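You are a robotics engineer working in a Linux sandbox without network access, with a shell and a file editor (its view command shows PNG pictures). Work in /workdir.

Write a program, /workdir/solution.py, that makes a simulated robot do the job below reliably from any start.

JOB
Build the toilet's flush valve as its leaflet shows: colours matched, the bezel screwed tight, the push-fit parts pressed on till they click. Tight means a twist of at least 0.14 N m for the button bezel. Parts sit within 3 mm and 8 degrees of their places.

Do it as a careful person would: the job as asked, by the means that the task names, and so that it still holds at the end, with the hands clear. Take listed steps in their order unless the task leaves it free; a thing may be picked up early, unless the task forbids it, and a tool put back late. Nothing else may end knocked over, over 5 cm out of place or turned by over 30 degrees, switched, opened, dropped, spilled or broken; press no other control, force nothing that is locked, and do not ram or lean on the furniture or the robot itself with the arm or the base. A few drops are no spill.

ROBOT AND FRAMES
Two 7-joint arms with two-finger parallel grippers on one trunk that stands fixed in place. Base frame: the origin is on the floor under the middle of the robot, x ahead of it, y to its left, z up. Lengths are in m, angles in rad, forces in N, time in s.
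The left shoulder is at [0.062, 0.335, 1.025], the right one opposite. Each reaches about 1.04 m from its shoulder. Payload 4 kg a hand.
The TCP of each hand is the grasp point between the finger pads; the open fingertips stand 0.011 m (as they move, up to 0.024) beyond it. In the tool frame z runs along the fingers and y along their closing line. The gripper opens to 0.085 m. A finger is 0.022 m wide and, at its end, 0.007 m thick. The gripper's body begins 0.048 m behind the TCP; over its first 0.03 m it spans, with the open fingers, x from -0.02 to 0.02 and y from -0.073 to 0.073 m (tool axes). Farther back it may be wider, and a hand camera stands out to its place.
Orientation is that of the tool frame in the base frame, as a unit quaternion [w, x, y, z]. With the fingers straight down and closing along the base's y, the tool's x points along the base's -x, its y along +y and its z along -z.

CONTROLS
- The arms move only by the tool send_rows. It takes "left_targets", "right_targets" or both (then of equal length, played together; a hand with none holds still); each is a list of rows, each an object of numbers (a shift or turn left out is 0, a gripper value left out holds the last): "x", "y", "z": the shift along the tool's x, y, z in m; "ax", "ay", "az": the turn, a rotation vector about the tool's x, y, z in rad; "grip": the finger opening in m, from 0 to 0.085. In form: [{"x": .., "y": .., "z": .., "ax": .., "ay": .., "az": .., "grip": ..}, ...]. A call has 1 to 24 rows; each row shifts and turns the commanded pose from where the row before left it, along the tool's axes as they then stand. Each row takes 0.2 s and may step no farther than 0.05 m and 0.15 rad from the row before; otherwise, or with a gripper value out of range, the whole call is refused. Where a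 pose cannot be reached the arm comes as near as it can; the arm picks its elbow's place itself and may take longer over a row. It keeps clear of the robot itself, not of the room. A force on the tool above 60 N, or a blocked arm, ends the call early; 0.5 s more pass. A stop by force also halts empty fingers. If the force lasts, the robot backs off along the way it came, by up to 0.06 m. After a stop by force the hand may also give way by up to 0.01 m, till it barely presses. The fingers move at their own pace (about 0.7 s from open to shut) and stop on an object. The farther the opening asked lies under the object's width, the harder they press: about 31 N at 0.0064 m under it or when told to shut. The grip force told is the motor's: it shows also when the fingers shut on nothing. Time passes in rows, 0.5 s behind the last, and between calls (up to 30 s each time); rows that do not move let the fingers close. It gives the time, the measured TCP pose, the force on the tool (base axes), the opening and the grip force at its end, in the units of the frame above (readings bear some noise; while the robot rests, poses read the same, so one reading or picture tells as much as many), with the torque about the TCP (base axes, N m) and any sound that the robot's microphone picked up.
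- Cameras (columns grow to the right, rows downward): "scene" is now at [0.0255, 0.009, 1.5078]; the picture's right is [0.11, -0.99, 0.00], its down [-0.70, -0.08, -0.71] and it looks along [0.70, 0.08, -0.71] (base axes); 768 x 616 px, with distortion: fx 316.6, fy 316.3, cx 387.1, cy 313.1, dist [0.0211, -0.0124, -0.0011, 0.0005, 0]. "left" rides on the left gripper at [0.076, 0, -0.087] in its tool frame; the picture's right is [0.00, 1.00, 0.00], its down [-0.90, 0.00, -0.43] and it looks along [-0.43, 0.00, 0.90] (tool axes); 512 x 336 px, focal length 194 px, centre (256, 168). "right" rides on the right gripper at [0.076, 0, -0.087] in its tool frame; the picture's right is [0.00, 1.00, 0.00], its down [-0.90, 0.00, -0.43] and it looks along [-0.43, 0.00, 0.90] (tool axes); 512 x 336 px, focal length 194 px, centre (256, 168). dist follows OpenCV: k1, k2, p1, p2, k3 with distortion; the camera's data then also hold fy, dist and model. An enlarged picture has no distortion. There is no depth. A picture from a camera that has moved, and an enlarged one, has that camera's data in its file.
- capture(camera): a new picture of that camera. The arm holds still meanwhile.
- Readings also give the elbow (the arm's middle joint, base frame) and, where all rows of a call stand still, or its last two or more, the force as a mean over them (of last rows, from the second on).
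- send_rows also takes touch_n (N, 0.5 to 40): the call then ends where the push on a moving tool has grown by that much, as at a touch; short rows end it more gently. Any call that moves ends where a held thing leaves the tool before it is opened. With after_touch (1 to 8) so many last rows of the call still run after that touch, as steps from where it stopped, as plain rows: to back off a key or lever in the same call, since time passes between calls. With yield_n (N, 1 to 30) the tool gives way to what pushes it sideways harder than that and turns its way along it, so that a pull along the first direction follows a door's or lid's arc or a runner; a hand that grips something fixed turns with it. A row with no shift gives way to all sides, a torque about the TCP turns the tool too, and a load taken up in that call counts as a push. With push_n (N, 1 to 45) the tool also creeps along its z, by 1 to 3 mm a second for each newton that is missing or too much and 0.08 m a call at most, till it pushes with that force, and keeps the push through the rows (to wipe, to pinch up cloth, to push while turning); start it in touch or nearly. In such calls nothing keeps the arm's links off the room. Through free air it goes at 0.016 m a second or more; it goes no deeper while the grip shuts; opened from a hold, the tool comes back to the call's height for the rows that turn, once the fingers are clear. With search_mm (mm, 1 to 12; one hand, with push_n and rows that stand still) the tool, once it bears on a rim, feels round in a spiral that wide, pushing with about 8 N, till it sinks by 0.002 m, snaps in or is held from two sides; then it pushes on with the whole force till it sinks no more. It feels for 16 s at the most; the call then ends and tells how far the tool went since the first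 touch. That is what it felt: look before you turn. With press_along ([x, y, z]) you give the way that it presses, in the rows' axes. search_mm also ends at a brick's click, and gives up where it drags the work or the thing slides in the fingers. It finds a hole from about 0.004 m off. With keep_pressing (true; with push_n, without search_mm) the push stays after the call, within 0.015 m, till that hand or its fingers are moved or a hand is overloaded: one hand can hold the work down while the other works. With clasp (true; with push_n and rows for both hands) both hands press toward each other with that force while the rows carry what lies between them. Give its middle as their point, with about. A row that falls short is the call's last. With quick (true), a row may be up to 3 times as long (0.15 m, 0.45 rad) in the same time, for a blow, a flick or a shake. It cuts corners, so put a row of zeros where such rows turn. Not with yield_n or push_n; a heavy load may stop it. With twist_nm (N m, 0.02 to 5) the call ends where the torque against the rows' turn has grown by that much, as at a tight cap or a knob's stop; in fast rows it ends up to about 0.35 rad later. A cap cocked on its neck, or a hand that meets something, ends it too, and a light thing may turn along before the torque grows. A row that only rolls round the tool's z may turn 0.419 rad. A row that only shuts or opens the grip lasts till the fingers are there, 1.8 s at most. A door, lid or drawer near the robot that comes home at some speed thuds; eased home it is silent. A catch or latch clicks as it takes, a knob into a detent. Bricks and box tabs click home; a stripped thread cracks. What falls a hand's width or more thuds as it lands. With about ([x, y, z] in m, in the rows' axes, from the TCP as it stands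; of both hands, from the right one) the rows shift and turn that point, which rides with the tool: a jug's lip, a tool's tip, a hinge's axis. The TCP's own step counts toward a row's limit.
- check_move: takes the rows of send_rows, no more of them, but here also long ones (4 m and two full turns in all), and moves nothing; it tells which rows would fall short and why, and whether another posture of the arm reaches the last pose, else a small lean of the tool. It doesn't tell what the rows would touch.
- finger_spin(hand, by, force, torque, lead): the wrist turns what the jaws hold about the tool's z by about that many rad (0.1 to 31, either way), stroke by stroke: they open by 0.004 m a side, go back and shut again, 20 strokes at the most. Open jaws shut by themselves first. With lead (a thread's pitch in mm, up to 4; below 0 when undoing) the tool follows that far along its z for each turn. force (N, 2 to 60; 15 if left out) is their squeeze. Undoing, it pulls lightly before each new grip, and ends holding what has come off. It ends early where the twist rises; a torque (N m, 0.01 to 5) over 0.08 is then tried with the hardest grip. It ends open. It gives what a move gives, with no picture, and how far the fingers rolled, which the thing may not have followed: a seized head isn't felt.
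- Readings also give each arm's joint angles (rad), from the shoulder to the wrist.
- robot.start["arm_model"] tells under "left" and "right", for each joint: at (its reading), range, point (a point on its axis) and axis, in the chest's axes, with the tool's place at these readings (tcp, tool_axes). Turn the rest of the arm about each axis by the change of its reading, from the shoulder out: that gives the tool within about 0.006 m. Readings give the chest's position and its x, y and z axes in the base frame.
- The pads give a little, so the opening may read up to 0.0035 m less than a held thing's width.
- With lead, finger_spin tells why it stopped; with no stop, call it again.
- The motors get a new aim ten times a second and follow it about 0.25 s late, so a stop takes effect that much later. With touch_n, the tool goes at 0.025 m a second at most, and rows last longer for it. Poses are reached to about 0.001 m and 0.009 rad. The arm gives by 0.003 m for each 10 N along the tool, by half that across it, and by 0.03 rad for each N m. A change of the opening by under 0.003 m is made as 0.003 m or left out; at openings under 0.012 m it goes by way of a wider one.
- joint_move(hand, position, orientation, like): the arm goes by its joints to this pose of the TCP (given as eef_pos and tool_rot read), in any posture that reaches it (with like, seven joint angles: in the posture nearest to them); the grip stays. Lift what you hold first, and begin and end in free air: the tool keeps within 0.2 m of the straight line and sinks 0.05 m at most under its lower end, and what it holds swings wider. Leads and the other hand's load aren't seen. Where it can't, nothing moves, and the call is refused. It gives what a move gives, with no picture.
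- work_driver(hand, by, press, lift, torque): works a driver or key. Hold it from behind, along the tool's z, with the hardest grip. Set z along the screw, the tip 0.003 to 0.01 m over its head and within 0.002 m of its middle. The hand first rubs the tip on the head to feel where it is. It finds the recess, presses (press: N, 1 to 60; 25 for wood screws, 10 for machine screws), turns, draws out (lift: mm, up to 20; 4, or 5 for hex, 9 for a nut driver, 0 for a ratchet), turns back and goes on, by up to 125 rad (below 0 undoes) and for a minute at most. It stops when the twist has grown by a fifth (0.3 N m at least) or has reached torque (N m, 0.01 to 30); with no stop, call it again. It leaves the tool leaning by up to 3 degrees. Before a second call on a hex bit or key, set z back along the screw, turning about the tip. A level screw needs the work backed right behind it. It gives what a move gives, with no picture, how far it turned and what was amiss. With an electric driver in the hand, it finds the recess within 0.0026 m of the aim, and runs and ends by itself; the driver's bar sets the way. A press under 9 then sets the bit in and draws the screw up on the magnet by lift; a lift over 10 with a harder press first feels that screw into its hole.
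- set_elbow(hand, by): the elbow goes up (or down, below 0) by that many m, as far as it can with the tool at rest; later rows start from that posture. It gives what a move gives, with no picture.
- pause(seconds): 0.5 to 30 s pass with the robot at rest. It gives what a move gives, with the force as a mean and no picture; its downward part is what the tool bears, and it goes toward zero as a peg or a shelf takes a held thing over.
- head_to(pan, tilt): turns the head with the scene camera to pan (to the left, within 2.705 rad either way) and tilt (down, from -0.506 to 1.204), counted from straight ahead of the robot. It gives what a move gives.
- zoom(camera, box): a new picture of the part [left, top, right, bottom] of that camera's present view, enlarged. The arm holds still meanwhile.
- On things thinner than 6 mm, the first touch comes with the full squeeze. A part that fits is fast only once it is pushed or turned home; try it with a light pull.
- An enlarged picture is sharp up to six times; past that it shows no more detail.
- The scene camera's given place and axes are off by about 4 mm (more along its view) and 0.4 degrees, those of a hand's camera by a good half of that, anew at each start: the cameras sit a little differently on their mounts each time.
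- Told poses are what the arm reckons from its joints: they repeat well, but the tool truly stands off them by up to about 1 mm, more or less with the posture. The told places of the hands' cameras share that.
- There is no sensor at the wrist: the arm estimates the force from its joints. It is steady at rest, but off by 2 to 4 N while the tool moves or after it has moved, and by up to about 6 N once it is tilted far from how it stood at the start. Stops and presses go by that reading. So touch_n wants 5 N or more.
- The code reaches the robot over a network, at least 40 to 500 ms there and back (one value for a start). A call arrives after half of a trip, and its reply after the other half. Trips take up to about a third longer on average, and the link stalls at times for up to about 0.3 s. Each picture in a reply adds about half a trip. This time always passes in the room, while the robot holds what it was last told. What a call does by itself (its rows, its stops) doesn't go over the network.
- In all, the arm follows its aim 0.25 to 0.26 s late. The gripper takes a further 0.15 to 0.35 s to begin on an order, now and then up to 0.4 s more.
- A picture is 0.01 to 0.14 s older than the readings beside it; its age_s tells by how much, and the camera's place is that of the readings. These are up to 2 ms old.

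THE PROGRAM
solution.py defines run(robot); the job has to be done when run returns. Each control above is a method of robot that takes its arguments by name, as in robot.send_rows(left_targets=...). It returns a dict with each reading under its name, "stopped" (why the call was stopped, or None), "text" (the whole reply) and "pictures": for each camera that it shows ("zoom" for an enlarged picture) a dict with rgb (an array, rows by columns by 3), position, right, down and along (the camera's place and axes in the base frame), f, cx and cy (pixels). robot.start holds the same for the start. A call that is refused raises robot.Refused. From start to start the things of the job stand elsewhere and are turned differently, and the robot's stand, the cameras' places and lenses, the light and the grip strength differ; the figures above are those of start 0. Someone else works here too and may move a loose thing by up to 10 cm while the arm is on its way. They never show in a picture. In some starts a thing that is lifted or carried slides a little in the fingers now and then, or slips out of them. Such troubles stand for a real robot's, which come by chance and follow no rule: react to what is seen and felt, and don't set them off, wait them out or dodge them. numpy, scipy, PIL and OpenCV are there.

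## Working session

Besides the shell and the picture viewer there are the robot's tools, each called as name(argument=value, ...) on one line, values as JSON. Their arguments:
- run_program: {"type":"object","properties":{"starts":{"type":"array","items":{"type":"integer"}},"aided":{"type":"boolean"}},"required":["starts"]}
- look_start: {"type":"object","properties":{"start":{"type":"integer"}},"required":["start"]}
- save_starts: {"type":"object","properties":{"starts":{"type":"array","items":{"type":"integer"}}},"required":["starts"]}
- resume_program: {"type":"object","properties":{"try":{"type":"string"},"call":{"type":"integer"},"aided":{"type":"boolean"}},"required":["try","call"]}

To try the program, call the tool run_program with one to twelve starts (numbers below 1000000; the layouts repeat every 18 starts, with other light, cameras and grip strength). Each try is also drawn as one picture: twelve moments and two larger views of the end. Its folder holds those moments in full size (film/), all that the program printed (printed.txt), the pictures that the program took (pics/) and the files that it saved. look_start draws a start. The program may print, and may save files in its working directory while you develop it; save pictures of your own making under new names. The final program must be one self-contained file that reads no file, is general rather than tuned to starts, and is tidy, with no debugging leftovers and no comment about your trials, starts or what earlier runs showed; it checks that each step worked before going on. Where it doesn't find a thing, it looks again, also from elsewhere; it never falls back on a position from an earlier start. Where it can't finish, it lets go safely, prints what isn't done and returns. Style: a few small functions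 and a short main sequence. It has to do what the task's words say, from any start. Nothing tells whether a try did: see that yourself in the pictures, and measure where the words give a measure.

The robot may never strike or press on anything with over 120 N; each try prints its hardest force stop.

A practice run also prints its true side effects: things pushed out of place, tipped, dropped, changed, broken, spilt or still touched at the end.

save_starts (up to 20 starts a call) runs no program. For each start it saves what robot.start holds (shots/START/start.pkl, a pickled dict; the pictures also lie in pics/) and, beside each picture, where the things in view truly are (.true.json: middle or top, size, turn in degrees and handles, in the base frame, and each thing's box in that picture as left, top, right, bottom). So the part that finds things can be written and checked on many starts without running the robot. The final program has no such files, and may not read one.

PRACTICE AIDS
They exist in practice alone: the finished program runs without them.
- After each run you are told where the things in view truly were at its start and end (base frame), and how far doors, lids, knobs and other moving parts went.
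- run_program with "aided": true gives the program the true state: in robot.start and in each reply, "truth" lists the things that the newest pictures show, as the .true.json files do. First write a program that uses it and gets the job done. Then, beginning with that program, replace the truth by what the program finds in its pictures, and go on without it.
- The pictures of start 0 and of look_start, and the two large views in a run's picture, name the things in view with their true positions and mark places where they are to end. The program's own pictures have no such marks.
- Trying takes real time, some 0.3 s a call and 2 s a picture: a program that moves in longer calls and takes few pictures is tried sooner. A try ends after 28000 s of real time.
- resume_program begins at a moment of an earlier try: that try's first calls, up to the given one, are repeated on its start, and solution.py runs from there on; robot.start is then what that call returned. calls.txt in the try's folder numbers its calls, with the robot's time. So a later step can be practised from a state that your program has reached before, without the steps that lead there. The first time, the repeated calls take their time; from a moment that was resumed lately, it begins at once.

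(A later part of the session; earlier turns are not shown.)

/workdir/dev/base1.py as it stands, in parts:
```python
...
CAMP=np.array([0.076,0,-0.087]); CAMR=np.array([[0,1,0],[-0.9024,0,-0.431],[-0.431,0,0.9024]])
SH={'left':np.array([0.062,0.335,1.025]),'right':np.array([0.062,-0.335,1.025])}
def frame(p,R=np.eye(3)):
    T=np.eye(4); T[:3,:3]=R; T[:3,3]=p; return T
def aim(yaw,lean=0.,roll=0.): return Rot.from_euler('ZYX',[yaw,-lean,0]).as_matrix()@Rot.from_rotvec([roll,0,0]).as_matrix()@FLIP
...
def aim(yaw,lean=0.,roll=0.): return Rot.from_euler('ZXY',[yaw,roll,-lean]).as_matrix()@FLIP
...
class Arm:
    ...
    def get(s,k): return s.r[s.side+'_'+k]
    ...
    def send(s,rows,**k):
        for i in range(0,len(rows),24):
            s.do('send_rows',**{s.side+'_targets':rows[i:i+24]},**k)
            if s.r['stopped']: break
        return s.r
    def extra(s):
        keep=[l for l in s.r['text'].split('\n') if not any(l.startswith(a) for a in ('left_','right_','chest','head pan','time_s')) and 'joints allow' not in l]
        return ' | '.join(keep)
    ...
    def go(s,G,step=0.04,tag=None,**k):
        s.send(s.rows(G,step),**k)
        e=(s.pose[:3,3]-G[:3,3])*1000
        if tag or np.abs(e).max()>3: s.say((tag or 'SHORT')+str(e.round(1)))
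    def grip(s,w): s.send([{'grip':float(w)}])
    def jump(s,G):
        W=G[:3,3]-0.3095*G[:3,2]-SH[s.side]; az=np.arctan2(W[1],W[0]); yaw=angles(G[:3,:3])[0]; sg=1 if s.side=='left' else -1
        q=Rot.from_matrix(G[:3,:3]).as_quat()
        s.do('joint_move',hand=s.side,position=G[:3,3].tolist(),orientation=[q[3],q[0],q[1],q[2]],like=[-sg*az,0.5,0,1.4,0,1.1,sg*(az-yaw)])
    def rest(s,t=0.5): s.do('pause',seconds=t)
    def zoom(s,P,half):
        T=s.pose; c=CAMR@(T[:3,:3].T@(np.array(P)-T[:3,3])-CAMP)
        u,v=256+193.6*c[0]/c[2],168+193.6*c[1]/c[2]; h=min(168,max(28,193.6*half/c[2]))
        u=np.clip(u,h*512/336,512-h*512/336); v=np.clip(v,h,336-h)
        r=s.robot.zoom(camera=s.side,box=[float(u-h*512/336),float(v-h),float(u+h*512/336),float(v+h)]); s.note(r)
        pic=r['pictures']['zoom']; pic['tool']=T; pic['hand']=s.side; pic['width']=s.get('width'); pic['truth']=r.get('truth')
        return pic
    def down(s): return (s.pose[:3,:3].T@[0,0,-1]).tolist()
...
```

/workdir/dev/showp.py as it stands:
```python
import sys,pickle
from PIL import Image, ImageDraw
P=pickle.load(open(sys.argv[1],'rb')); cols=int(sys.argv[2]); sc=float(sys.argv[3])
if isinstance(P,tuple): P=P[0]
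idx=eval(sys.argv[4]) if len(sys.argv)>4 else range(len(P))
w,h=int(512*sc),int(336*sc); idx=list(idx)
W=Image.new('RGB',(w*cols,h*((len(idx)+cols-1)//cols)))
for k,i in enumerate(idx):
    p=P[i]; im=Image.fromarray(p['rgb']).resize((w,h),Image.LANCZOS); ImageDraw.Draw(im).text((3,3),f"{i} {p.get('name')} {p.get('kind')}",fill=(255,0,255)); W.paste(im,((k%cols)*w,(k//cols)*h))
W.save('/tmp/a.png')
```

View /tmp/a.png

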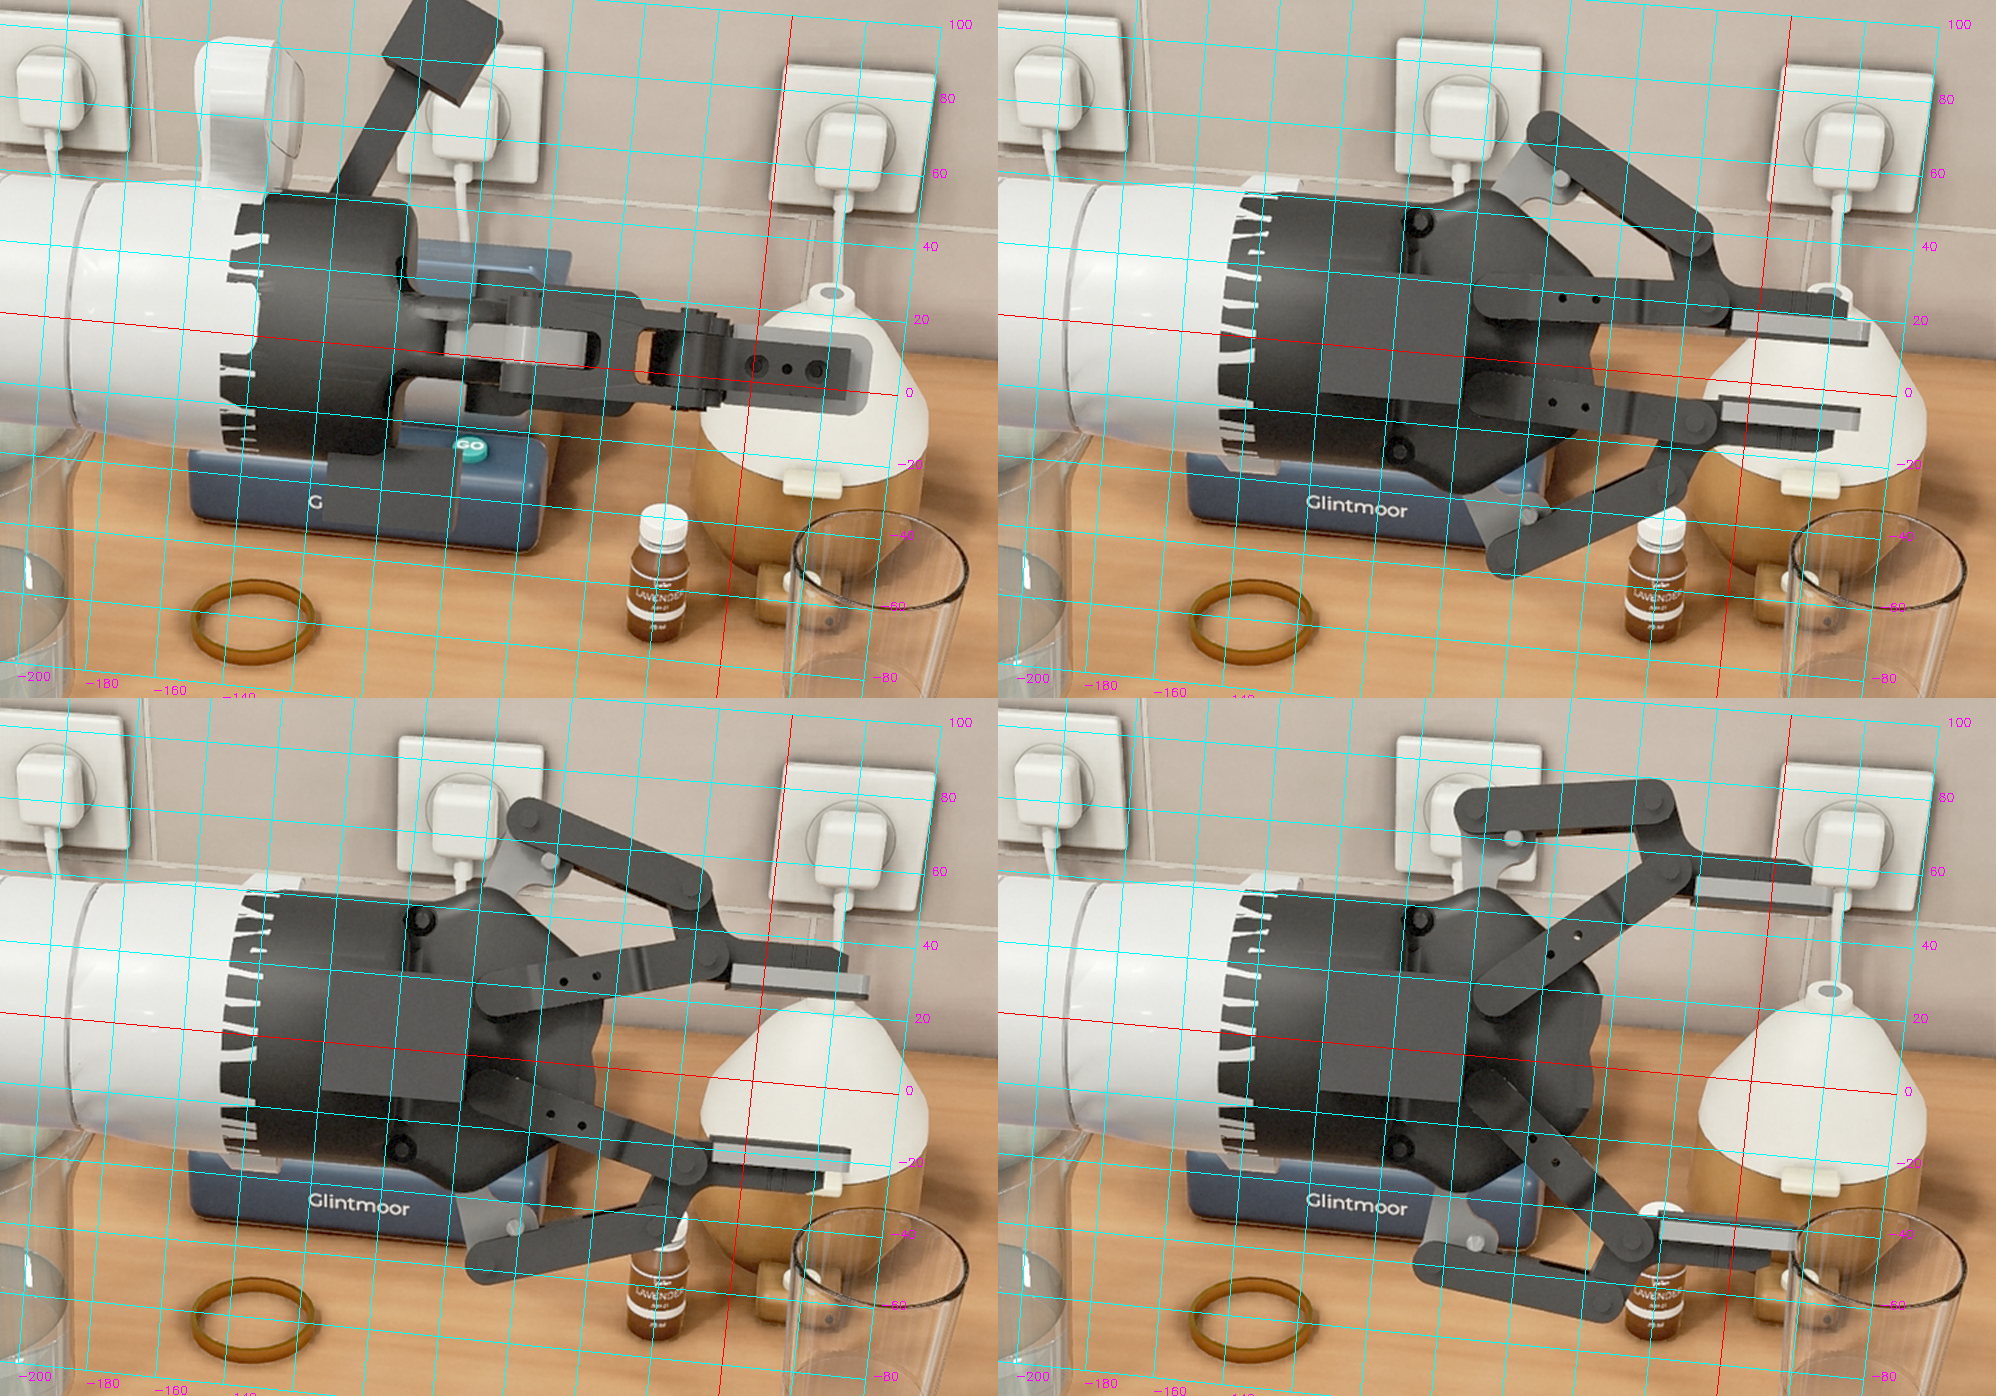

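```bash
cd /workdir; python - <<'EOF'
import pickle,numpy as np,json,glob
s=pickle.load(open('shots/8/start.pkl','rb'))
print([k for k in s])
for side in ('left','right'):
    m=s['arm_model'][side]; print(side,{k:v for k,v in m.items() if k!='joints'} if isinstance(m,dict) else '')
    for j in (m['joints'] if isinstance(m,dict) else m): print('  ',j)
for S in range(18):
    s=pickle.load(open(f'shots/{S}/start.pkl','rb')); print(S,s['left_eef_pos'],s['right_eef_pos'],s['chest position'],s['left_joint angles'][6],s['right_joint angles'][6])
EOF
```

```text
['stopped', 'text', 'time_s', 'left_eef_pos', 'left_tool_rot', 'left_ft_force', 'left_wrist_torque', 'left_width', 'left_grasp_force', 'left_joint angles', 'left_elbow', 'right_eef_pos', 'right_tool_rot', 'right_ft_force', 'right_wrist_torque', 'right_width', 'right_grasp_force', 'right_joint angles', 'right_elbow', 'chest position', 'chest axes', 'head pan, tilt', 'pictures', 'arm_model']
left {'at': [0.48485, 0.11851, -0.13998, 1.30516, 0.01676, 1.7188, 2.5206], 'range': [[-3.05433, 3.05433], [-2.19911, 2.19911], [-3.05433, 3.05433], [0.03491, 2.53073], [-3.05433, 3.05433], [-2.04204, 2.04204], [-3.05433, 3.05433]], 'point': [[0.06, 0.33, -0.1284], [0.0625, 0.3348, 0.0], [0.0875, 0.3288, 0.2089], [0.1058, 0.312, 0.4179], [0.2697, 0.1869, 0.4488], [0.3548, 0.1258, 0.4644], [0.3547, 0.1256, 0.297]], 'axis': [[0.0, 0.0, -1.0], [0.466, 0.8848, 0.0], [0.1046, -0.0551, 0.993], [0.584, 0.8116, -0.0165], [0.8042, -0.5757, 0.1477], [0.5821, 0.8132, 0.0001], [0.0002, -0.0001, -1.0]], 'slides': [False, False, False, False, False, False, False], 'tcp': [0.3547, 0.1256, 0.1549], 'tool_axes': [[-1.0, 0.0003, -0.0002], [0.0003, 1.0, -0.0001], [0.0002, -0.0001, -1.0]]}Traceback (most recent call last):
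  File "<stdin>", line 6, in <module>
KeyError: 'joints'
```

```bash
cd /workdir; python - <<'EOF'
import json,glob,numpy as np
task=('flush valve outlet','seal washer','lift piston','blue float','green float','blue push rod','green push rod','valve cage','valve head','button bezel','overflow tube','overflow funnel','float stop','large flush button','small flush button')
for S in range(18):
    T={}
    for f in glob.glob(f'shots/{S}/pics/*.true.json'):
        for t in json.load(open(f))['things']: T[t['name']+str(t['centre'])]=t
    P=[t for t in T.values() if t['name'] in task]; O=[t for t in T.values() if t['name'] not in task]
    j=[t for t in P if t['name']==task[0]][0]
    print(S,'jig',j['centre'][:2],j['yaw'],'n',len(P),'|',' ; '.join(f"{t['name'][:16]} {t['centre'][:2]} h{t['foot_top_z'][1]-0.828:.3f}" for t in O)[:230])
EOF
```

```text
0 jig [0.667, 0.155] 28.0 n 16 | 
1 jig [0.603, -0.017] 100.0 n 16 | 
2 jig [0.572, 0.041] -18.0 n 16 | 
3 jig [0.65, -0.058] -87.0 n 16 | 
4 jig [0.619, 0.052] 85.0 n 16 | 
5 jig [0.588, -0.031] 113.0 n 16 | 
6 jig [0.658, 0.195] 16.0 n 16 | 
7 jig [0.587, 0.135] 179.0 n 16 | 
8 jig [0.631, 0.126] -87.0 n 16 | 
9 jig [0.603, 0.029] 73.0 n 16 | 
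10 jig [0.666, 0.045] 171.0 n 16 | 
11 jig [0.638, 0.054] 98.0 n 16 | 
12 jig [0.515, -0.033] -129.0 n 16 | 
13 jig [0.661, 0.098] -174.0 n 16 | 
14 jig [0.679, -0.079] 127.0 n 16 | 
15 jig [0.717, 0.112] -169.0 n 16 | 
16 jig [0.554, -0.055] -123.0 n 16 | 
17 jig [0.704, 0.047] 99.0 n 16 | 
```

```bash
cd /workdir; cat > /tmp/exp2.py <<'EOF'
def run(robot):
    L=Arm(robot,'left'); R=Arm(robot,'right')
    def s(t): print(t,L.r['time_s'],L.get('eef_pos'),L.get('ft_force'),L.extra()[:330])
    R.jump(frame([0.4,-0.5,1.1],aim(0,0.2)))
    L.jump(frame([0.58,0.1,1.1],aim(0,0.3))); L.grip(0.0)
    L.go(frame([0.575,0.09,0.88],aim(0,0.3))); s('above')
    dn=np.array(L.down())
    def rows(d,n=1): return [dict(zip('xyz',map(float,dn*d)))]*n
    L.send(rows(0.005,6),touch_n=6); s('touch'); L.rest(); s('rest')
    L.send([{}]*10,push_n=20,press_along=L.down()); s('push'); L.rest(); s('rest')
    L.send([{}]*3); s('still')
    for i in range(4): L.send(rows(-0.001)); s('up1')
    for i in range(4): L.send(rows(-0.005)); s('up5')
    L.send(rows(0.005,8),touch_n=6); s('touch')
    L.send([{}]*10,push_n=20,press_along=L.down(),search_mm=3); s('search'); L.rest(); s('rest')
    for i in range(2): L.send(rows(-0.001)); s('up1')
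    for i in range(3): L.send(rows(-0.005)); s('up5')
    L.send(rows(0.002,14),touch_n=6); s('touch')
    L.send(rows(0.001,20),touch_n=20); s('touch20'); L.rest(); s('rest')
    for i in range(3): L.send(rows(-0.003)); s('up3')
    L.send(rows(0.001,20),touch_n=35); s('touch35'); L.rest(); s('rest')
    for i in range(3): L.send(rows(-0.003)); s('up3')
EOF
cat dev/base1.py dev/exp1.py /tmp/exp2.py > solution.py
```

```text
(no output)
```

run_program(starts=[8], aided=true)

```text
start 8: the program ran to its end; ended at 73 s after 36 calls; force stops 0; side effects: fv outlet is still touched; picture: runs/019_start8/film.png
truly, at the start (base frame, m): flush valve outlet middle [0.631, 0.126, 0.876], turned -87.0 degrees; seal washer middle [0.581, 0.323, 0.843], turned -85.0 degrees; lift piston middle [0.697, 0.389, 0.873], turned -138.0 degrees; blue float middle [0.653, -0.08, 0.85], turned 37.0 degrees; blue push rod middle [0.707, -0.317, 0.852], turned -58.0 degrees; green float middle [0.623, -0.163, 0.847], turned -92.0 degrees; green push rod middle [0.616, -0.343, 0.852], turned -83.0 degrees; valve cage middle [0.668, 0.501, 0.882], turned -85.0 degrees; valve head middle [0.566, 0.492, 0.849], turned -85.0 degrees; button bezel middle [0.595, 0.41, 0.841], turned 94.0 degrees; overflow tube middle [0.682, 0.331, 0.879], turned -85.0 degrees; overflow funnel middle [0.616, -0.221, 0.85], turned -14.0 degrees; float stop middle [0.671, -0.149, 0.838], turned -27.0 degrees; float stop middle [0.582, -0.149, 0.838], turned 51.0 degrees; large flush button middle [0.545, -0.277, 0.842], turned 21.0 degrees; small flush button middle [0.675, -0.313, 0.842], turned 75.0 degrees
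truly, at the end (base frame, m): flush valve outlet middle [0.631, 0.126, 0.876], turned -87.0 degrees; seal washer middle [0.581, 0.323, 0.843], turned -85.0 degrees; lift piston middle [0.697, 0.389, 0.873], turned -138.0 degrees; blue float middle [0.653, -0.08, 0.85], turned 37.0 degrees; blue push rod middle [0.707, -0.317, 0.852], turned -58.0 degrees; green float middle [0.623, -0.163, 0.847], turned -92.0 degrees; green push rod middle [0.616, -0.343, 0.852], turned -83.0 degrees; valve cage middle [0.668, 0.501, 0.882], turned -85.0 degrees; valve head middle [0.566, 0.492, 0.849], turned -85.0 degrees; button bezel middle [0.595, 0.41, 0.841], turned 94.0 degrees; overflow tube middle [0.682, 0.331, 0.879], turned -85.0 degrees; overflow funnel middle [0.616, -0.221, 0.85], turned -14.0 degrees; float stop middle [0.671, -0.149, 0.838], turned -27.0 degrees; float stop middle [0.582, -0.149, 0.838], turned 51.0 degrees; large flush button middle [0.545, -0.277, 0.842], turned 21.0 degrees; small flush button middle [0.675, -0.313, 0.842], turned 75.0 degrees
above 19.3 [0.5749, 0.0893, 0.8801] [1.1, 1.2, 0.7] 
touch 20.7 [0.576, 0.0894, 0.8699] [0.4, 0.8, 2.5] stopped in row 4 (left hand): the force on the tool changed by as much as was asked; the commanded pose now lies on the row's line, as far along as the tool got
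rest 21.8 [0.5758, 0.0902, 0.8699] [1.1, -0.3, 0.6] 
push 24.4 [0.5758, 0.09, 0.8698] [-3.7, 3.3, 19.7] 
rest 25.4 [0.5758, 0.09, 0.8698] [-3.6, 3.4, 19.8] 
still 26.6 [0.5758, 0.09, 0.8698] [-3.6, 3.4, 19.8] 
up1 27.3 [0.5757, 0.0901, 0.8698] [-3.9, 3.4, 19.0] 
up1 28.1 [0.5757, 0.0901, 0.8698] [-4.1, 3.5, 19.3] 
up1 28.9 [0.5757, 0.0901, 0.8698] [-4.6, 3.1, 18.0] 
up1 29.6 [0.5757, 0.0901, 0.8698] [-4.2, 2.8, 16.5] 
up5 30.4 [0.5757, 0.0901, 0.8699] [0.1, 1.2, 8.0] 
up5 31.1 [0.5755, 0.0902, 0.8699] [0.7, 0.8, 1.4] 
up5 31.9 [0.5753, 0.0896, 0.8759] [0.9, -0.4, 0.8] 
up5 32.6 [0.5749, 0.0897, 0.8805] [1.3, -0.4, 1.1] 
touch 34.1 [0.5752, 0.0895, 0.8701] [1.0, 0.5, 1.2] stopped in row 4 (left hand): the force on the tool changed by as much as was asked; the commanded pose now lies on the row's line, as far along as the tool got
search 51.3 [0.5759, 0.0902, 0.8699] [0.7, -0.6, 6.7] the left tool went since the first touch: [0.0006, 0.0008, 0.0]
rest 52.3 [0.5759, 0.0902, 0.8699] [0.4, -0.5, 7.1] 
up1 53.1 [0.5758, 0.0903, 0.8699] [0.9, -1.6, 6.5] 
up1 53.8 [0.5758, 0.0903, 0.8699] [1.2, -1.8, 5.4] 
up5 54.6 [0.5754, 0.0906, 0.8722] [-1.4, 0.2, 0.2] 
up5 55.4 [0.5751, 0.0907, 0.8766] [1.6, 1.1, 0.3] 
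up5 56.1 [0.5748, 0.0909, 0.8821] [0.6, 0.2, 1.6] 
touch 58.6 [0.5744, 0.0914, 0.87] [0.9, -0.6, 1.2] stopped in row 10 (left hand): the force on the tool changed by as much as was asked; the commanded pose now lies on the row's line, as far along as the tool got
touch20 61.6 [0.5746, 0.0912, 0.87] [0.5, -0.9, 1.5] stopped in row 12 (left hand): the force on the tool changed by as much as was asked; the commanded pose now lies on the row's line, as far along as the tool got
rest 62.7 [0.5745, 0.0913, 0.87] [1.0, -1.1, 0.7] 
up3 63.5 [0.5757, 0.0905, 0.873] [-0.1, -0.3, 1.8] 
up3 64.2 [0.5754, 0.0906, 0.8758] [0.0, 0.6, 0.2] 
up3 65.0 [0.5749, 0.0908, 0.8788] [0.5, 0.4, 0.9] 
touch35 69.6 [0.5747, 0.0909, 0.8698] [-4.6, 3.0, 20.7] 
rest 70.6 [0.5747, 0.0909, 0.8698] [-4.6, 3.0, 20.6] 
up3 71.4 [0.5747, 0.0909, 0.8698] [-3.0, 2.2, 16.0] 
up3 72.2 [0.5747, 0.0909, 0.8699] [-1.3, 1.3, 11.3] 
up3 73.0 [0.5747, 0.0909, 0.8699] [0.3, 0.3, 6.5]
```

```bash
cd /workdir; cat runs/019_start8/printed.txt | cut -c1-400
```

```text
above 19.3 [0.5749, 0.0893, 0.8801] [1.1, 1.2, 0.7] 
touch 20.7 [0.576, 0.0894, 0.8699] [0.4, 0.8, 2.5] stopped in row 4 (left hand): the force on the tool changed by as much as was asked; the commanded pose now lies on the row's line, as far along as the tool got
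rest 21.8 [0.5758, 0.0902, 0.8699] [1.1, -0.3, 0.6] 
push 24.4 [0.5758, 0.09, 0.8698] [-3.7, 3.3, 19.7] 
rest 25.4 [0.5758, 0.09, 0.8698] [-3.6, 3.4, 19.8] 
still 26.6 [0.5758, 0.09, 0.8698] [-3.6, 3.4, 19.8] 
up1 27.3 [0.5757, 0.0901, 0.8698] [-3.9, 3.4, 19.0] 
up1 28.1 [0.5757, 0.0901, 0.8698] [-4.1, 3.5, 19.3] 
up1 28.9 [0.5757, 0.0901, 0.8698] [-4.6, 3.1, 18.0] 
up1 29.6 [0.5757, 0.0901, 0.8698] [-4.2, 2.8, 16.5] 
up5 30.4 [0.5757, 0.0901, 0.8699] [0.1, 1.2, 8.0] 
up5 31.1 [0.5755, 0.0902, 0.8699] [0.7, 0.8, 1.4] 
up5 31.9 [0.5753, 0.0896, 0.8759] [0.9, -0.4, 0.8] 
up5 32.6 [0.5749, 0.0897, 0.8805] [1.3, -0.4, 1.1] 
touch 34.1 [0.5752, 0.0895, 0.8701] [1.0, 0.5, 1.2] stopped in row 4 (left hand): the force on the tool changed by as much as was asked; the commanded pose now lies on the row's line, as far along as the tool got
search 51.3 [0.5759, 0.0902, 0.8699] [0.7, -0.6, 6.7] the left tool went since the first touch: [0.0006, 0.0008, 0.0]
rest 52.3 [0.5759, 0.0902, 0.8699] [0.4, -0.5, 7.1] 
up1 53.1 [0.5758, 0.0903, 0.8699] [0.9, -1.6, 6.5] 
up1 53.8 [0.5758, 0.0903, 0.8699] [1.2, -1.8, 5.4] 
up5 54.6 [0.5754, 0.0906, 0.8722] [-1.4, 0.2, 0.2] 
up5 55.4 [0.5751, 0.0907, 0.8766] [1.6, 1.1, 0.3] 
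up5 56.1 [0.5748, 0.0909, 0.8821] [0.6, 0.2, 1.6] 
touch 58.6 [0.5744, 0.0914, 0.87] [0.9, -0.6, 1.2] stopped in row 10 (left hand): the force on the tool changed by as much as was asked; the commanded pose now lies on the row's line, as far along as the tool got
touch20 61.6 [0.5746, 0.0912, 0.87] [0.5, -0.9, 1.5] stopped in row 12 (left hand): the force on the tool changed by as much as was asked; the commanded pose now lies on the row's line, as far along as the tool got
rest 62.7 [0.5745, 0.0913, 0.87] [1.0, -1.1, 0.7] 
up3 63.5 [0.5757, 0.0905, 0.873] [-0.1, -0.3, 1.8] 
up3 64.2 [0.5754, 0.0906, 0.8758] [0.0, 0.6, 0.2] 
up3 65.0 [0.5749, 0.0908, 0.8788] [0.5, 0.4, 0.9] 
touch35 69.6 [0.5747, 0.0909, 0.8698] [-4.6, 3.0, 20.7] 
rest 70.6 [0.5747, 0.0909, 0.8698] [-4.6, 3.0, 20.6] 
up3 71.4 [0.5747, 0.0909, 0.8698] [-3.0, 2.2, 16.0] 
up3 72.2 [0.5747, 0.0909, 0.8699] [-1.3, 1.3, 11.3] 
up3 73.0 [0.5747, 0.0909, 0.8699] [0.3, 0.3, 6.5] 
```

```bash
mkdir -p /workdir/dev/p; cd /workdir; cat > dev/collect.py <<'EOF'
import pickle
def run(robot):
    L=Arm(robot,'left'); R=Arm(robot,'right'); out=[]; truth={}
    def keep(A,r,kind):
        p=list(r['pictures'].values())[0]; p.update(tool=A.pose,hand=A.side,kind=kind,width=A.get('width')); out.append(p)
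        for t in r.get('truth',[]): truth[t['name']+str(t['centre'])]=t
    def cam(c,yaw,lean):
        Rm=aim(yaw,lean); return frame(np.array(c)-Rm@CAMP,Rm)
    R.jump(cam([0.46,-0.41,1.23],0,0.5)); L.jump(cam([0.46,0.42,1.23],0,0.5))
    for A,ys in ((L,(0.42,0.26,0.1)),(R,(-0.41,-0.24,-0.07))):
        for x,lean,yy in ((0.46,0.5,ys),(0.64,0.17,ys[::-1])):
            for y in yy:
                A.go(cam([x,y,1.23],0,lean)); A.rest()
                keep(A,robot.zoom(camera=A.side,box=[106,0,406,197]),'survey')
                keep(A,robot.capture(camera=A.side),'full')
        keep(A,robot.zoom(camera=A.side,box=[128,150,384,318]),'pads')
        J=[t for t in truth.values() if t['name']=='flush valve outlet']
        if J:
          J=np.array([*J[0]['centre'][:2],0.86]); w=J-SH[A.side]; az=np.arctan2(w[1],w[0])
          for spin,lean in ((0,0.75),(-1.2,0.6),(1.2,0.6)):
            R0=aim(az,lean); d=np.array([-0.2,0,0.98]); los=R0@d; Rm=Rot.from_rotvec(los*spin).as_matrix()@R0
            A.go(frame(J-los*0.36-Rm@CAMP,Rm)); A.rest(); p=A.zoom(J,0.1); p.update(kind='jig'); out.append(p)
        A.go(cam([0.46,ys[0],1.23],0,0.5))
    pickle.dump((out,list(truth.values())),open('pics.pkl','wb'))
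EOF
cat dev/base1.py dev/collect.py > solution.py
```

```text
(no output)
```

run_program(starts=[0,5,15], aided=true)

```text
start 0: the program ran to its end; ended at 106 s after 72 calls; force stops 0; side effects: none; picture: runs/020_start0/film.png
truly, at the start (base frame, m): flush valve outlet middle [0.667, 0.155, 0.876], turned 28.0 degrees; seal washer middle [0.602, 0.364, 0.843], turned -92.0 degrees; lift piston middle [0.676, 0.433, 0.873], turned 111.0 degrees; blue float middle [0.71, -0.163, 0.854], turned -78.0 degrees; blue push rod middle [0.614, -0.22, 0.852], turned 145.0 degrees; green float middle [0.684, -0.108, 0.847], turned 4.0 degrees; green push rod middle [0.65, -0.324, 0.842], turned 146.0 degrees; valve cage middle [0.707, 0.515, 0.861], turned 140.0 degrees; valve head middle [0.607, 0.534, 0.849], turned -92.0 degrees; button bezel middle [0.605, 0.449, 0.841], turned -92.0 degrees; overflow tube middle [0.694, 0.336, 0.879], turned -119.0 degrees; overflow funnel middle [0.596, -0.081, 0.85], turned 24.0 degrees; float stop middle [0.641, -0.156, 0.838], turned 20.0 degrees; float stop middle [0.687, -0.04, 0.834], turned -19.0 degrees; large flush button middle [0.672, -0.268, 0.842], turned -95.0 degrees; small flush button middle [0.735, -0.288, 0.842], turned -158.0 degrees
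truly, at the end (base frame, m): flush valve outlet middle [0.667, 0.155, 0.876], turned 28.0 degrees; seal washer middle [0.602, 0.364, 0.843], turned -92.0 degrees; lift piston middle [0.676, 0.433, 0.873], turned 111.0 degrees; blue float middle [0.71, -0.163, 0.854], turned -78.0 degrees; blue push rod middle [0.614, -0.22, 0.852], turned 145.0 degrees; green float middle [0.684, -0.108, 0.847], turned 4.0 degrees; green push rod middle [0.65, -0.324, 0.842], turned 146.0 degrees; valve cage middle [0.707, 0.515, 0.861], turned 140.0 degrees; valve head middle [0.607, 0.534, 0.849], turned -92.0 degrees; button bezel middle [0.605, 0.449, 0.841], turned -92.0 degrees; overflow tube middle [0.694, 0.336, 0.879], turned -119.0 degrees; overflow funnel middle [0.596, -0.081, 0.85], turned 24.0 degrees; float stop middle [0.641, -0.156, 0.838], turned 20.0 degrees; float stop middle [0.687, -0.04, 0.834], turned -19.0 degrees; large flush button middle [0.672, -0.268, 0.842], turned -95.0 degrees; small flush button middle [0.735, -0.288, 0.842], turned -158.0 degrees

start 5: the program ran to its end; ended at 88 s after 72 calls; force stops 0; side effects: none; picture: runs/020_start5/film.png
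truly, at the start (base frame, m): flush valve outlet middle [0.588, -0.031, 0.876], turned 113.0 degrees; seal washer middle [0.508, 0.186, 0.843], turned -94.0 degrees; lift piston middle [0.615, 0.264, 0.873], turned -94.0 degrees; blue float middle [0.563, -0.231, 0.85], turned -143.0 degrees; blue push rod middle [0.679, -0.471, 0.833], turned -32.0 degrees; green float middle [0.57, -0.335, 0.847], turned 6.0 degrees; green push rod middle [0.472, -0.508, 0.852], turned -147.0 degrees; valve cage middle [0.62, 0.349, 0.882], turned -94.0 degrees; valve head middle [0.532, 0.349, 0.849], turned 99.0 degrees; button bezel middle [0.513, 0.271, 0.841], turned -94.0 degrees; overflow tube middle [0.623, 0.155, 0.879], turned 0.0 degrees; overflow funnel middle [0.624, -0.34, 0.85], turned 176.0 degrees; float stop middle [0.519, -0.301, 0.838], turned -124.0 degrees; float stop middle [0.588, -0.388, 0.838], turned -34.0 degrees; large flush button middle [0.647, -0.389, 0.842], turned 8.0 degrees; small flush button middle [0.577, -0.472, 0.842], turned 149.0 degrees
truly, at the end (base frame, m): flush valve outlet middle [0.588, -0.031, 0.876], turned 113.0 degrees; seal washer middle [0.508, 0.186, 0.843], turned -94.0 degrees; lift piston middle [0.615, 0.264, 0.873], turned -94.0 degrees; blue float middle [0.563, -0.231, 0.85], turned -143.0 degrees; blue push rod middle [0.679, -0.471, 0.833], turned -32.0 degrees; green float middle [0.57, -0.335, 0.847], turned 6.0 degrees; green push rod middle [0.472, -0.508, 0.852], turned -147.0 degrees; valve cage middle [0.62, 0.349, 0.882], turned -94.0 degrees; valve head middle [0.532, 0.349, 0.849], turned 99.0 degrees; button bezel middle [0.513, 0.271, 0.841], turned -94.0 degrees; overflow tube middle [0.623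, 0.155, 0.879], turned 0.0 degrees; overflow funnel middle [0.624, -0.34, 0.85], turned 176.0 degrees; float stop middle [0.519, -0.301, 0.838], turned -124.0 degrees; float stop middle [0.588, -0.388, 0.838], turned -34.0 degrees; large flush button middle [0.647, -0.389, 0.842], turned 8.0 degrees; small flush button middle [0.577, -0.472, 0.842], turned 149.0 degrees

start 15: the program ran to its end; ended at 84 s after 72 calls; force stops 0; side effects: none; picture: runs/020_start15/film.png
truly, at the start (base frame, m): flush valve outlet middle [0.717, 0.112, 0.876], turned -169.0 degrees; seal washer middle [0.663, 0.368, 0.843], turned -91.0 degrees; lift piston middle [0.767, 0.452, 0.873], turned -91.0 degrees; blue float middle [0.714, -0.169, 0.854], turned 178.0 degrees; blue push rod middle [0.729, -0.307, 0.852], turned -77.0 degrees; green float middle [0.692, -0.11, 0.847], turned -88.0 degrees; green push rod middle [0.615, -0.253, 0.852], turned -86.0 degrees; valve cage middle [0.768, 0.537, 0.882], turned -91.0 degrees; valve head middle [0.666, 0.538, 0.849], turned -91.0 degrees; button bezel middle [0.665, 0.453, 0.841], turned -91.0 degrees; overflow tube middle [0.765, 0.367, 0.879], turned -91.0 degrees; overflow funnel middle [0.757, -0.106, 0.85], turned -88.0 degrees; float stop middle [0.673, -0.043, 0.834], turned -5.0 degrees; float stop middle [0.649, -0.17, 0.838], turned -44.0 degrees; large flush button middle [0.684, -0.297, 0.842], turned 70.0 degrees; small flush button middle [0.744, -0.257, 0.842], turned 158.0 degrees
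truly, at the end (base frame, m): flush valve outlet middle [0.717, 0.112, 0.876], turned -169.0 degrees; seal washer middle [0.663, 0.368, 0.843], turned -91.0 degrees; lift piston middle [0.767, 0.452, 0.873], turned -91.0 degrees; blue float middle [0.714, -0.169, 0.854], turned 178.0 degrees; blue push rod middle [0.729, -0.307, 0.852], turned -77.0 degrees; green float middle [0.692, -0.11, 0.847], turned -88.0 degrees; green push rod middle [0.615, -0.253, 0.852], turned -86.0 degrees; valve cage middle [0.768, 0.537, 0.882], turned -91.0 degrees; valve head middle [0.666, 0.538, 0.849], turned -91.0 degrees; button bezel middle [0.665, 0.453, 0.841], turned -91.0 degrees; overflow tube middle [0.765, 0.367, 0.879], turned -91.0 degrees; overflow funnel middle [0.757, -0.106, 0.85], turned -88.0 degrees; float stop middle [0.673, -0.043, 0.834], turned -5.0 degrees; float stop middle [0.649, -0.17, 0.838], turned -44.0 degrees; large flush button middle [0.684, -0.297, 0.842], turned 70.0 degrees; small flush button middle [0.744, -0.257, 0.842], turned 158.0 degrees
```

```bash
cd /workdir; ls -d runs/02*; python dev/showp.py runs/020_start0/pics.pkl 4 0.95 "[0,2,4,6,8,10,1,9,12,13,14,15,16,18,20,22,24,26,17,25]"
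```

```text
runs/020_start0
runs/020_start15
runs/020_start5
```

View /tmp/a.png

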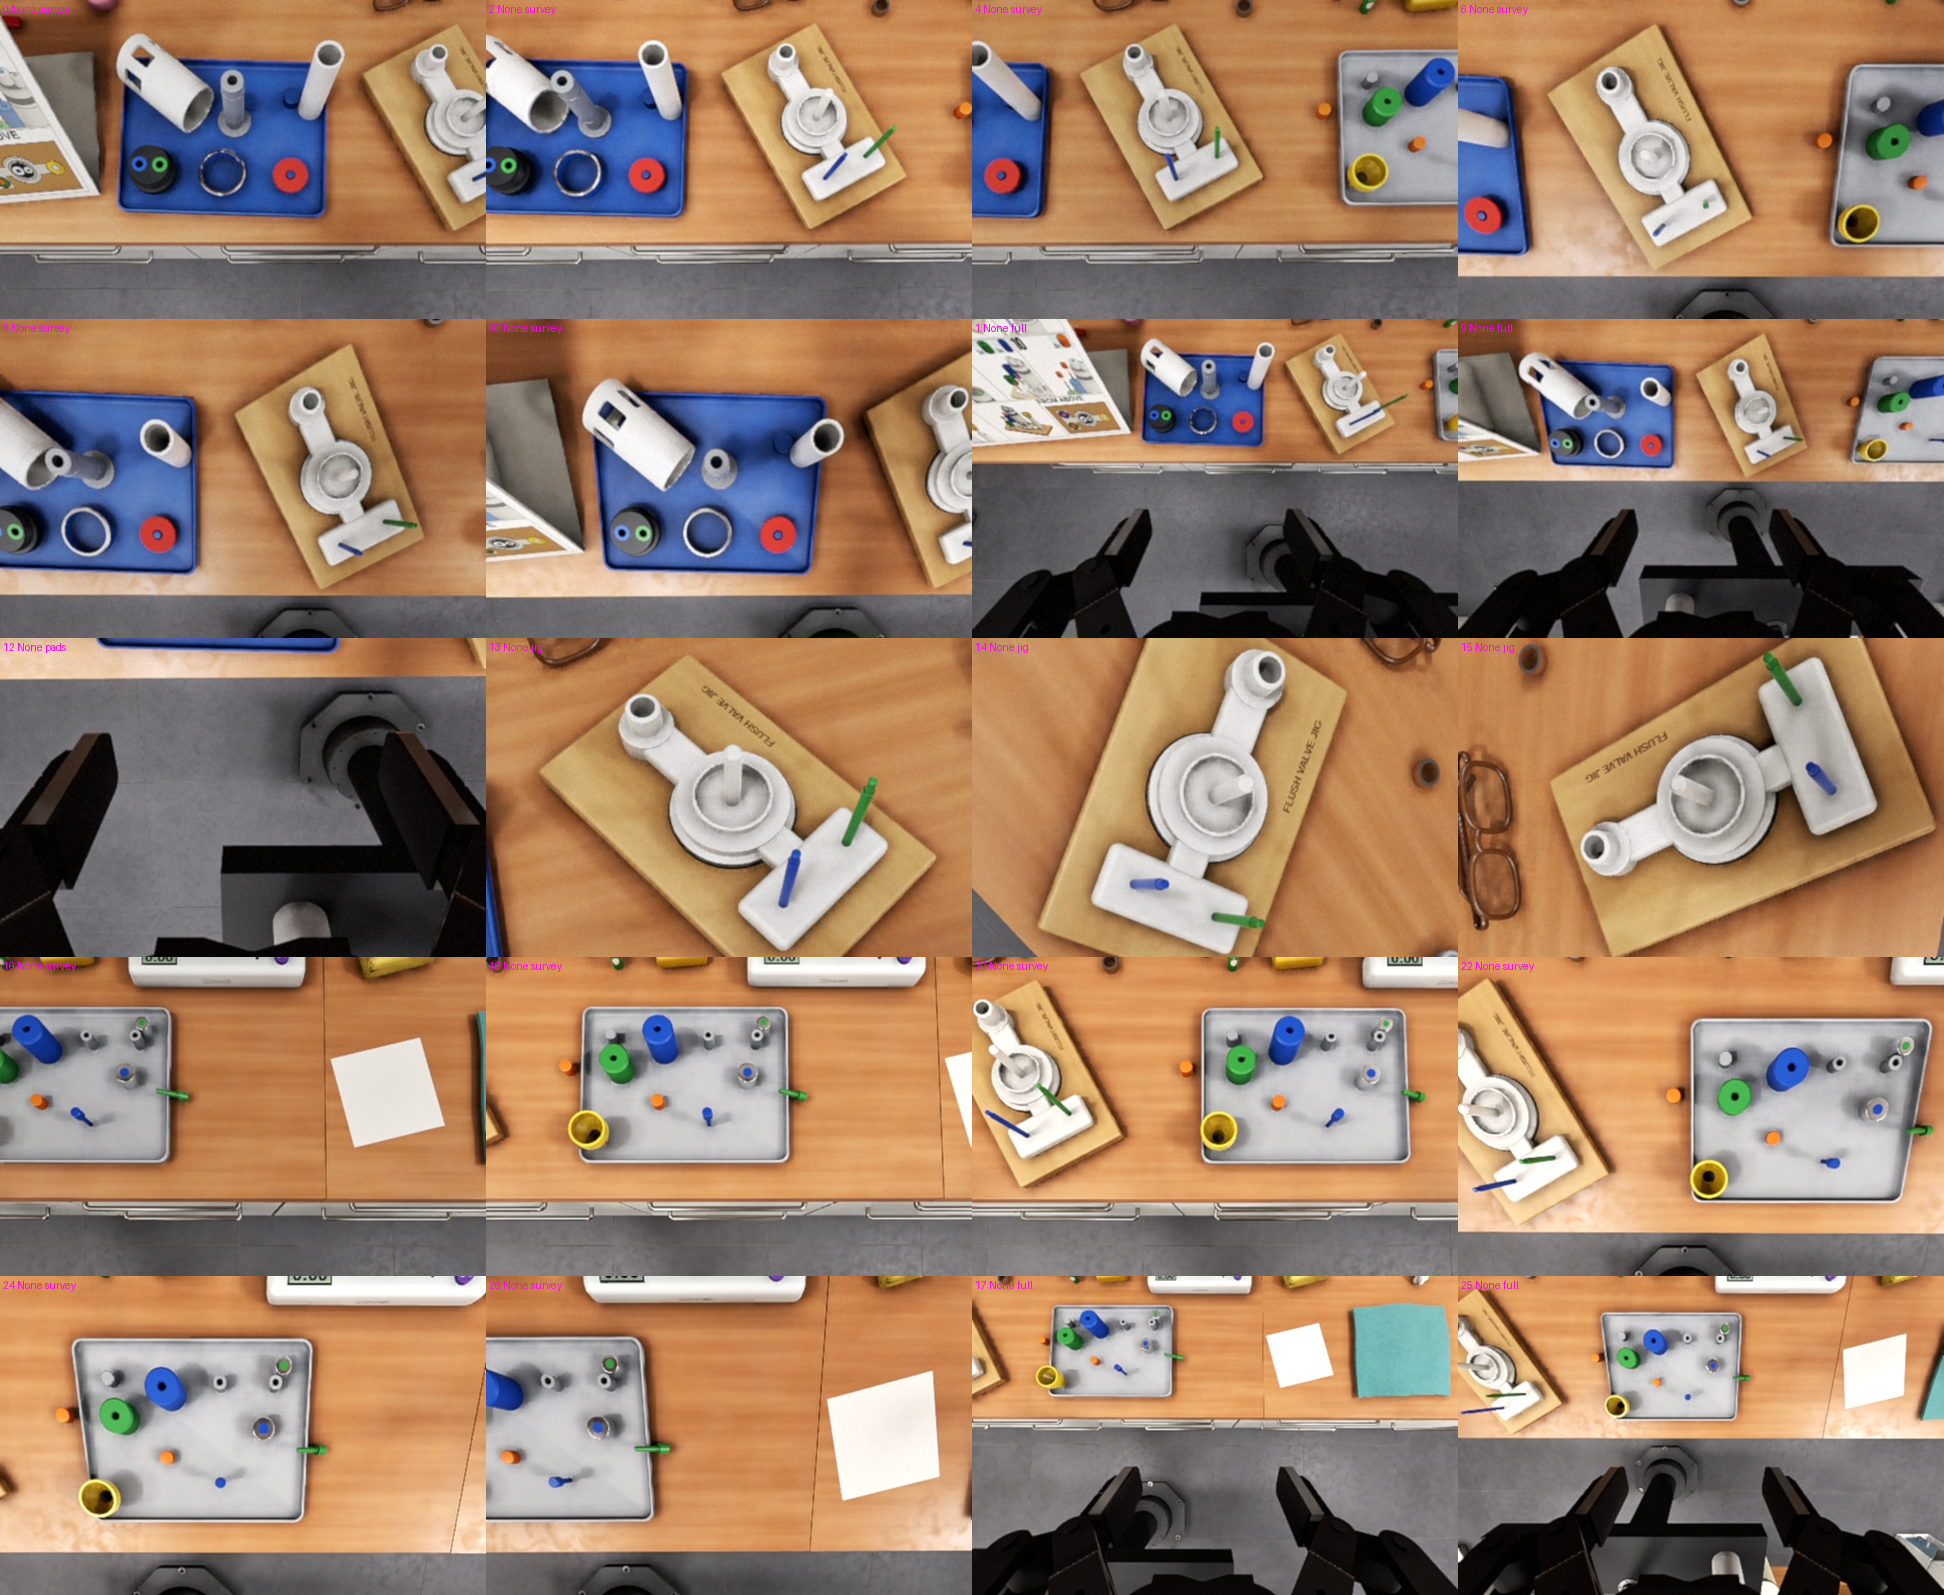

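```bash
cd /workdir; sed -i "s/((0.46,0.5,ys),(0.64,0.17,ys\[::-1\]))/((0.44,0.45,ys),(0.64,0.3,ys[::-1]))/; /'full'/d; s/keep(A,robot.zoom(camera=A.side,box=\[128,150,384,318\]),'pads')/pass/" dev/collect.py; cat dev/base1.py dev/collect.py > solution.py
```

```text
(no output)
```

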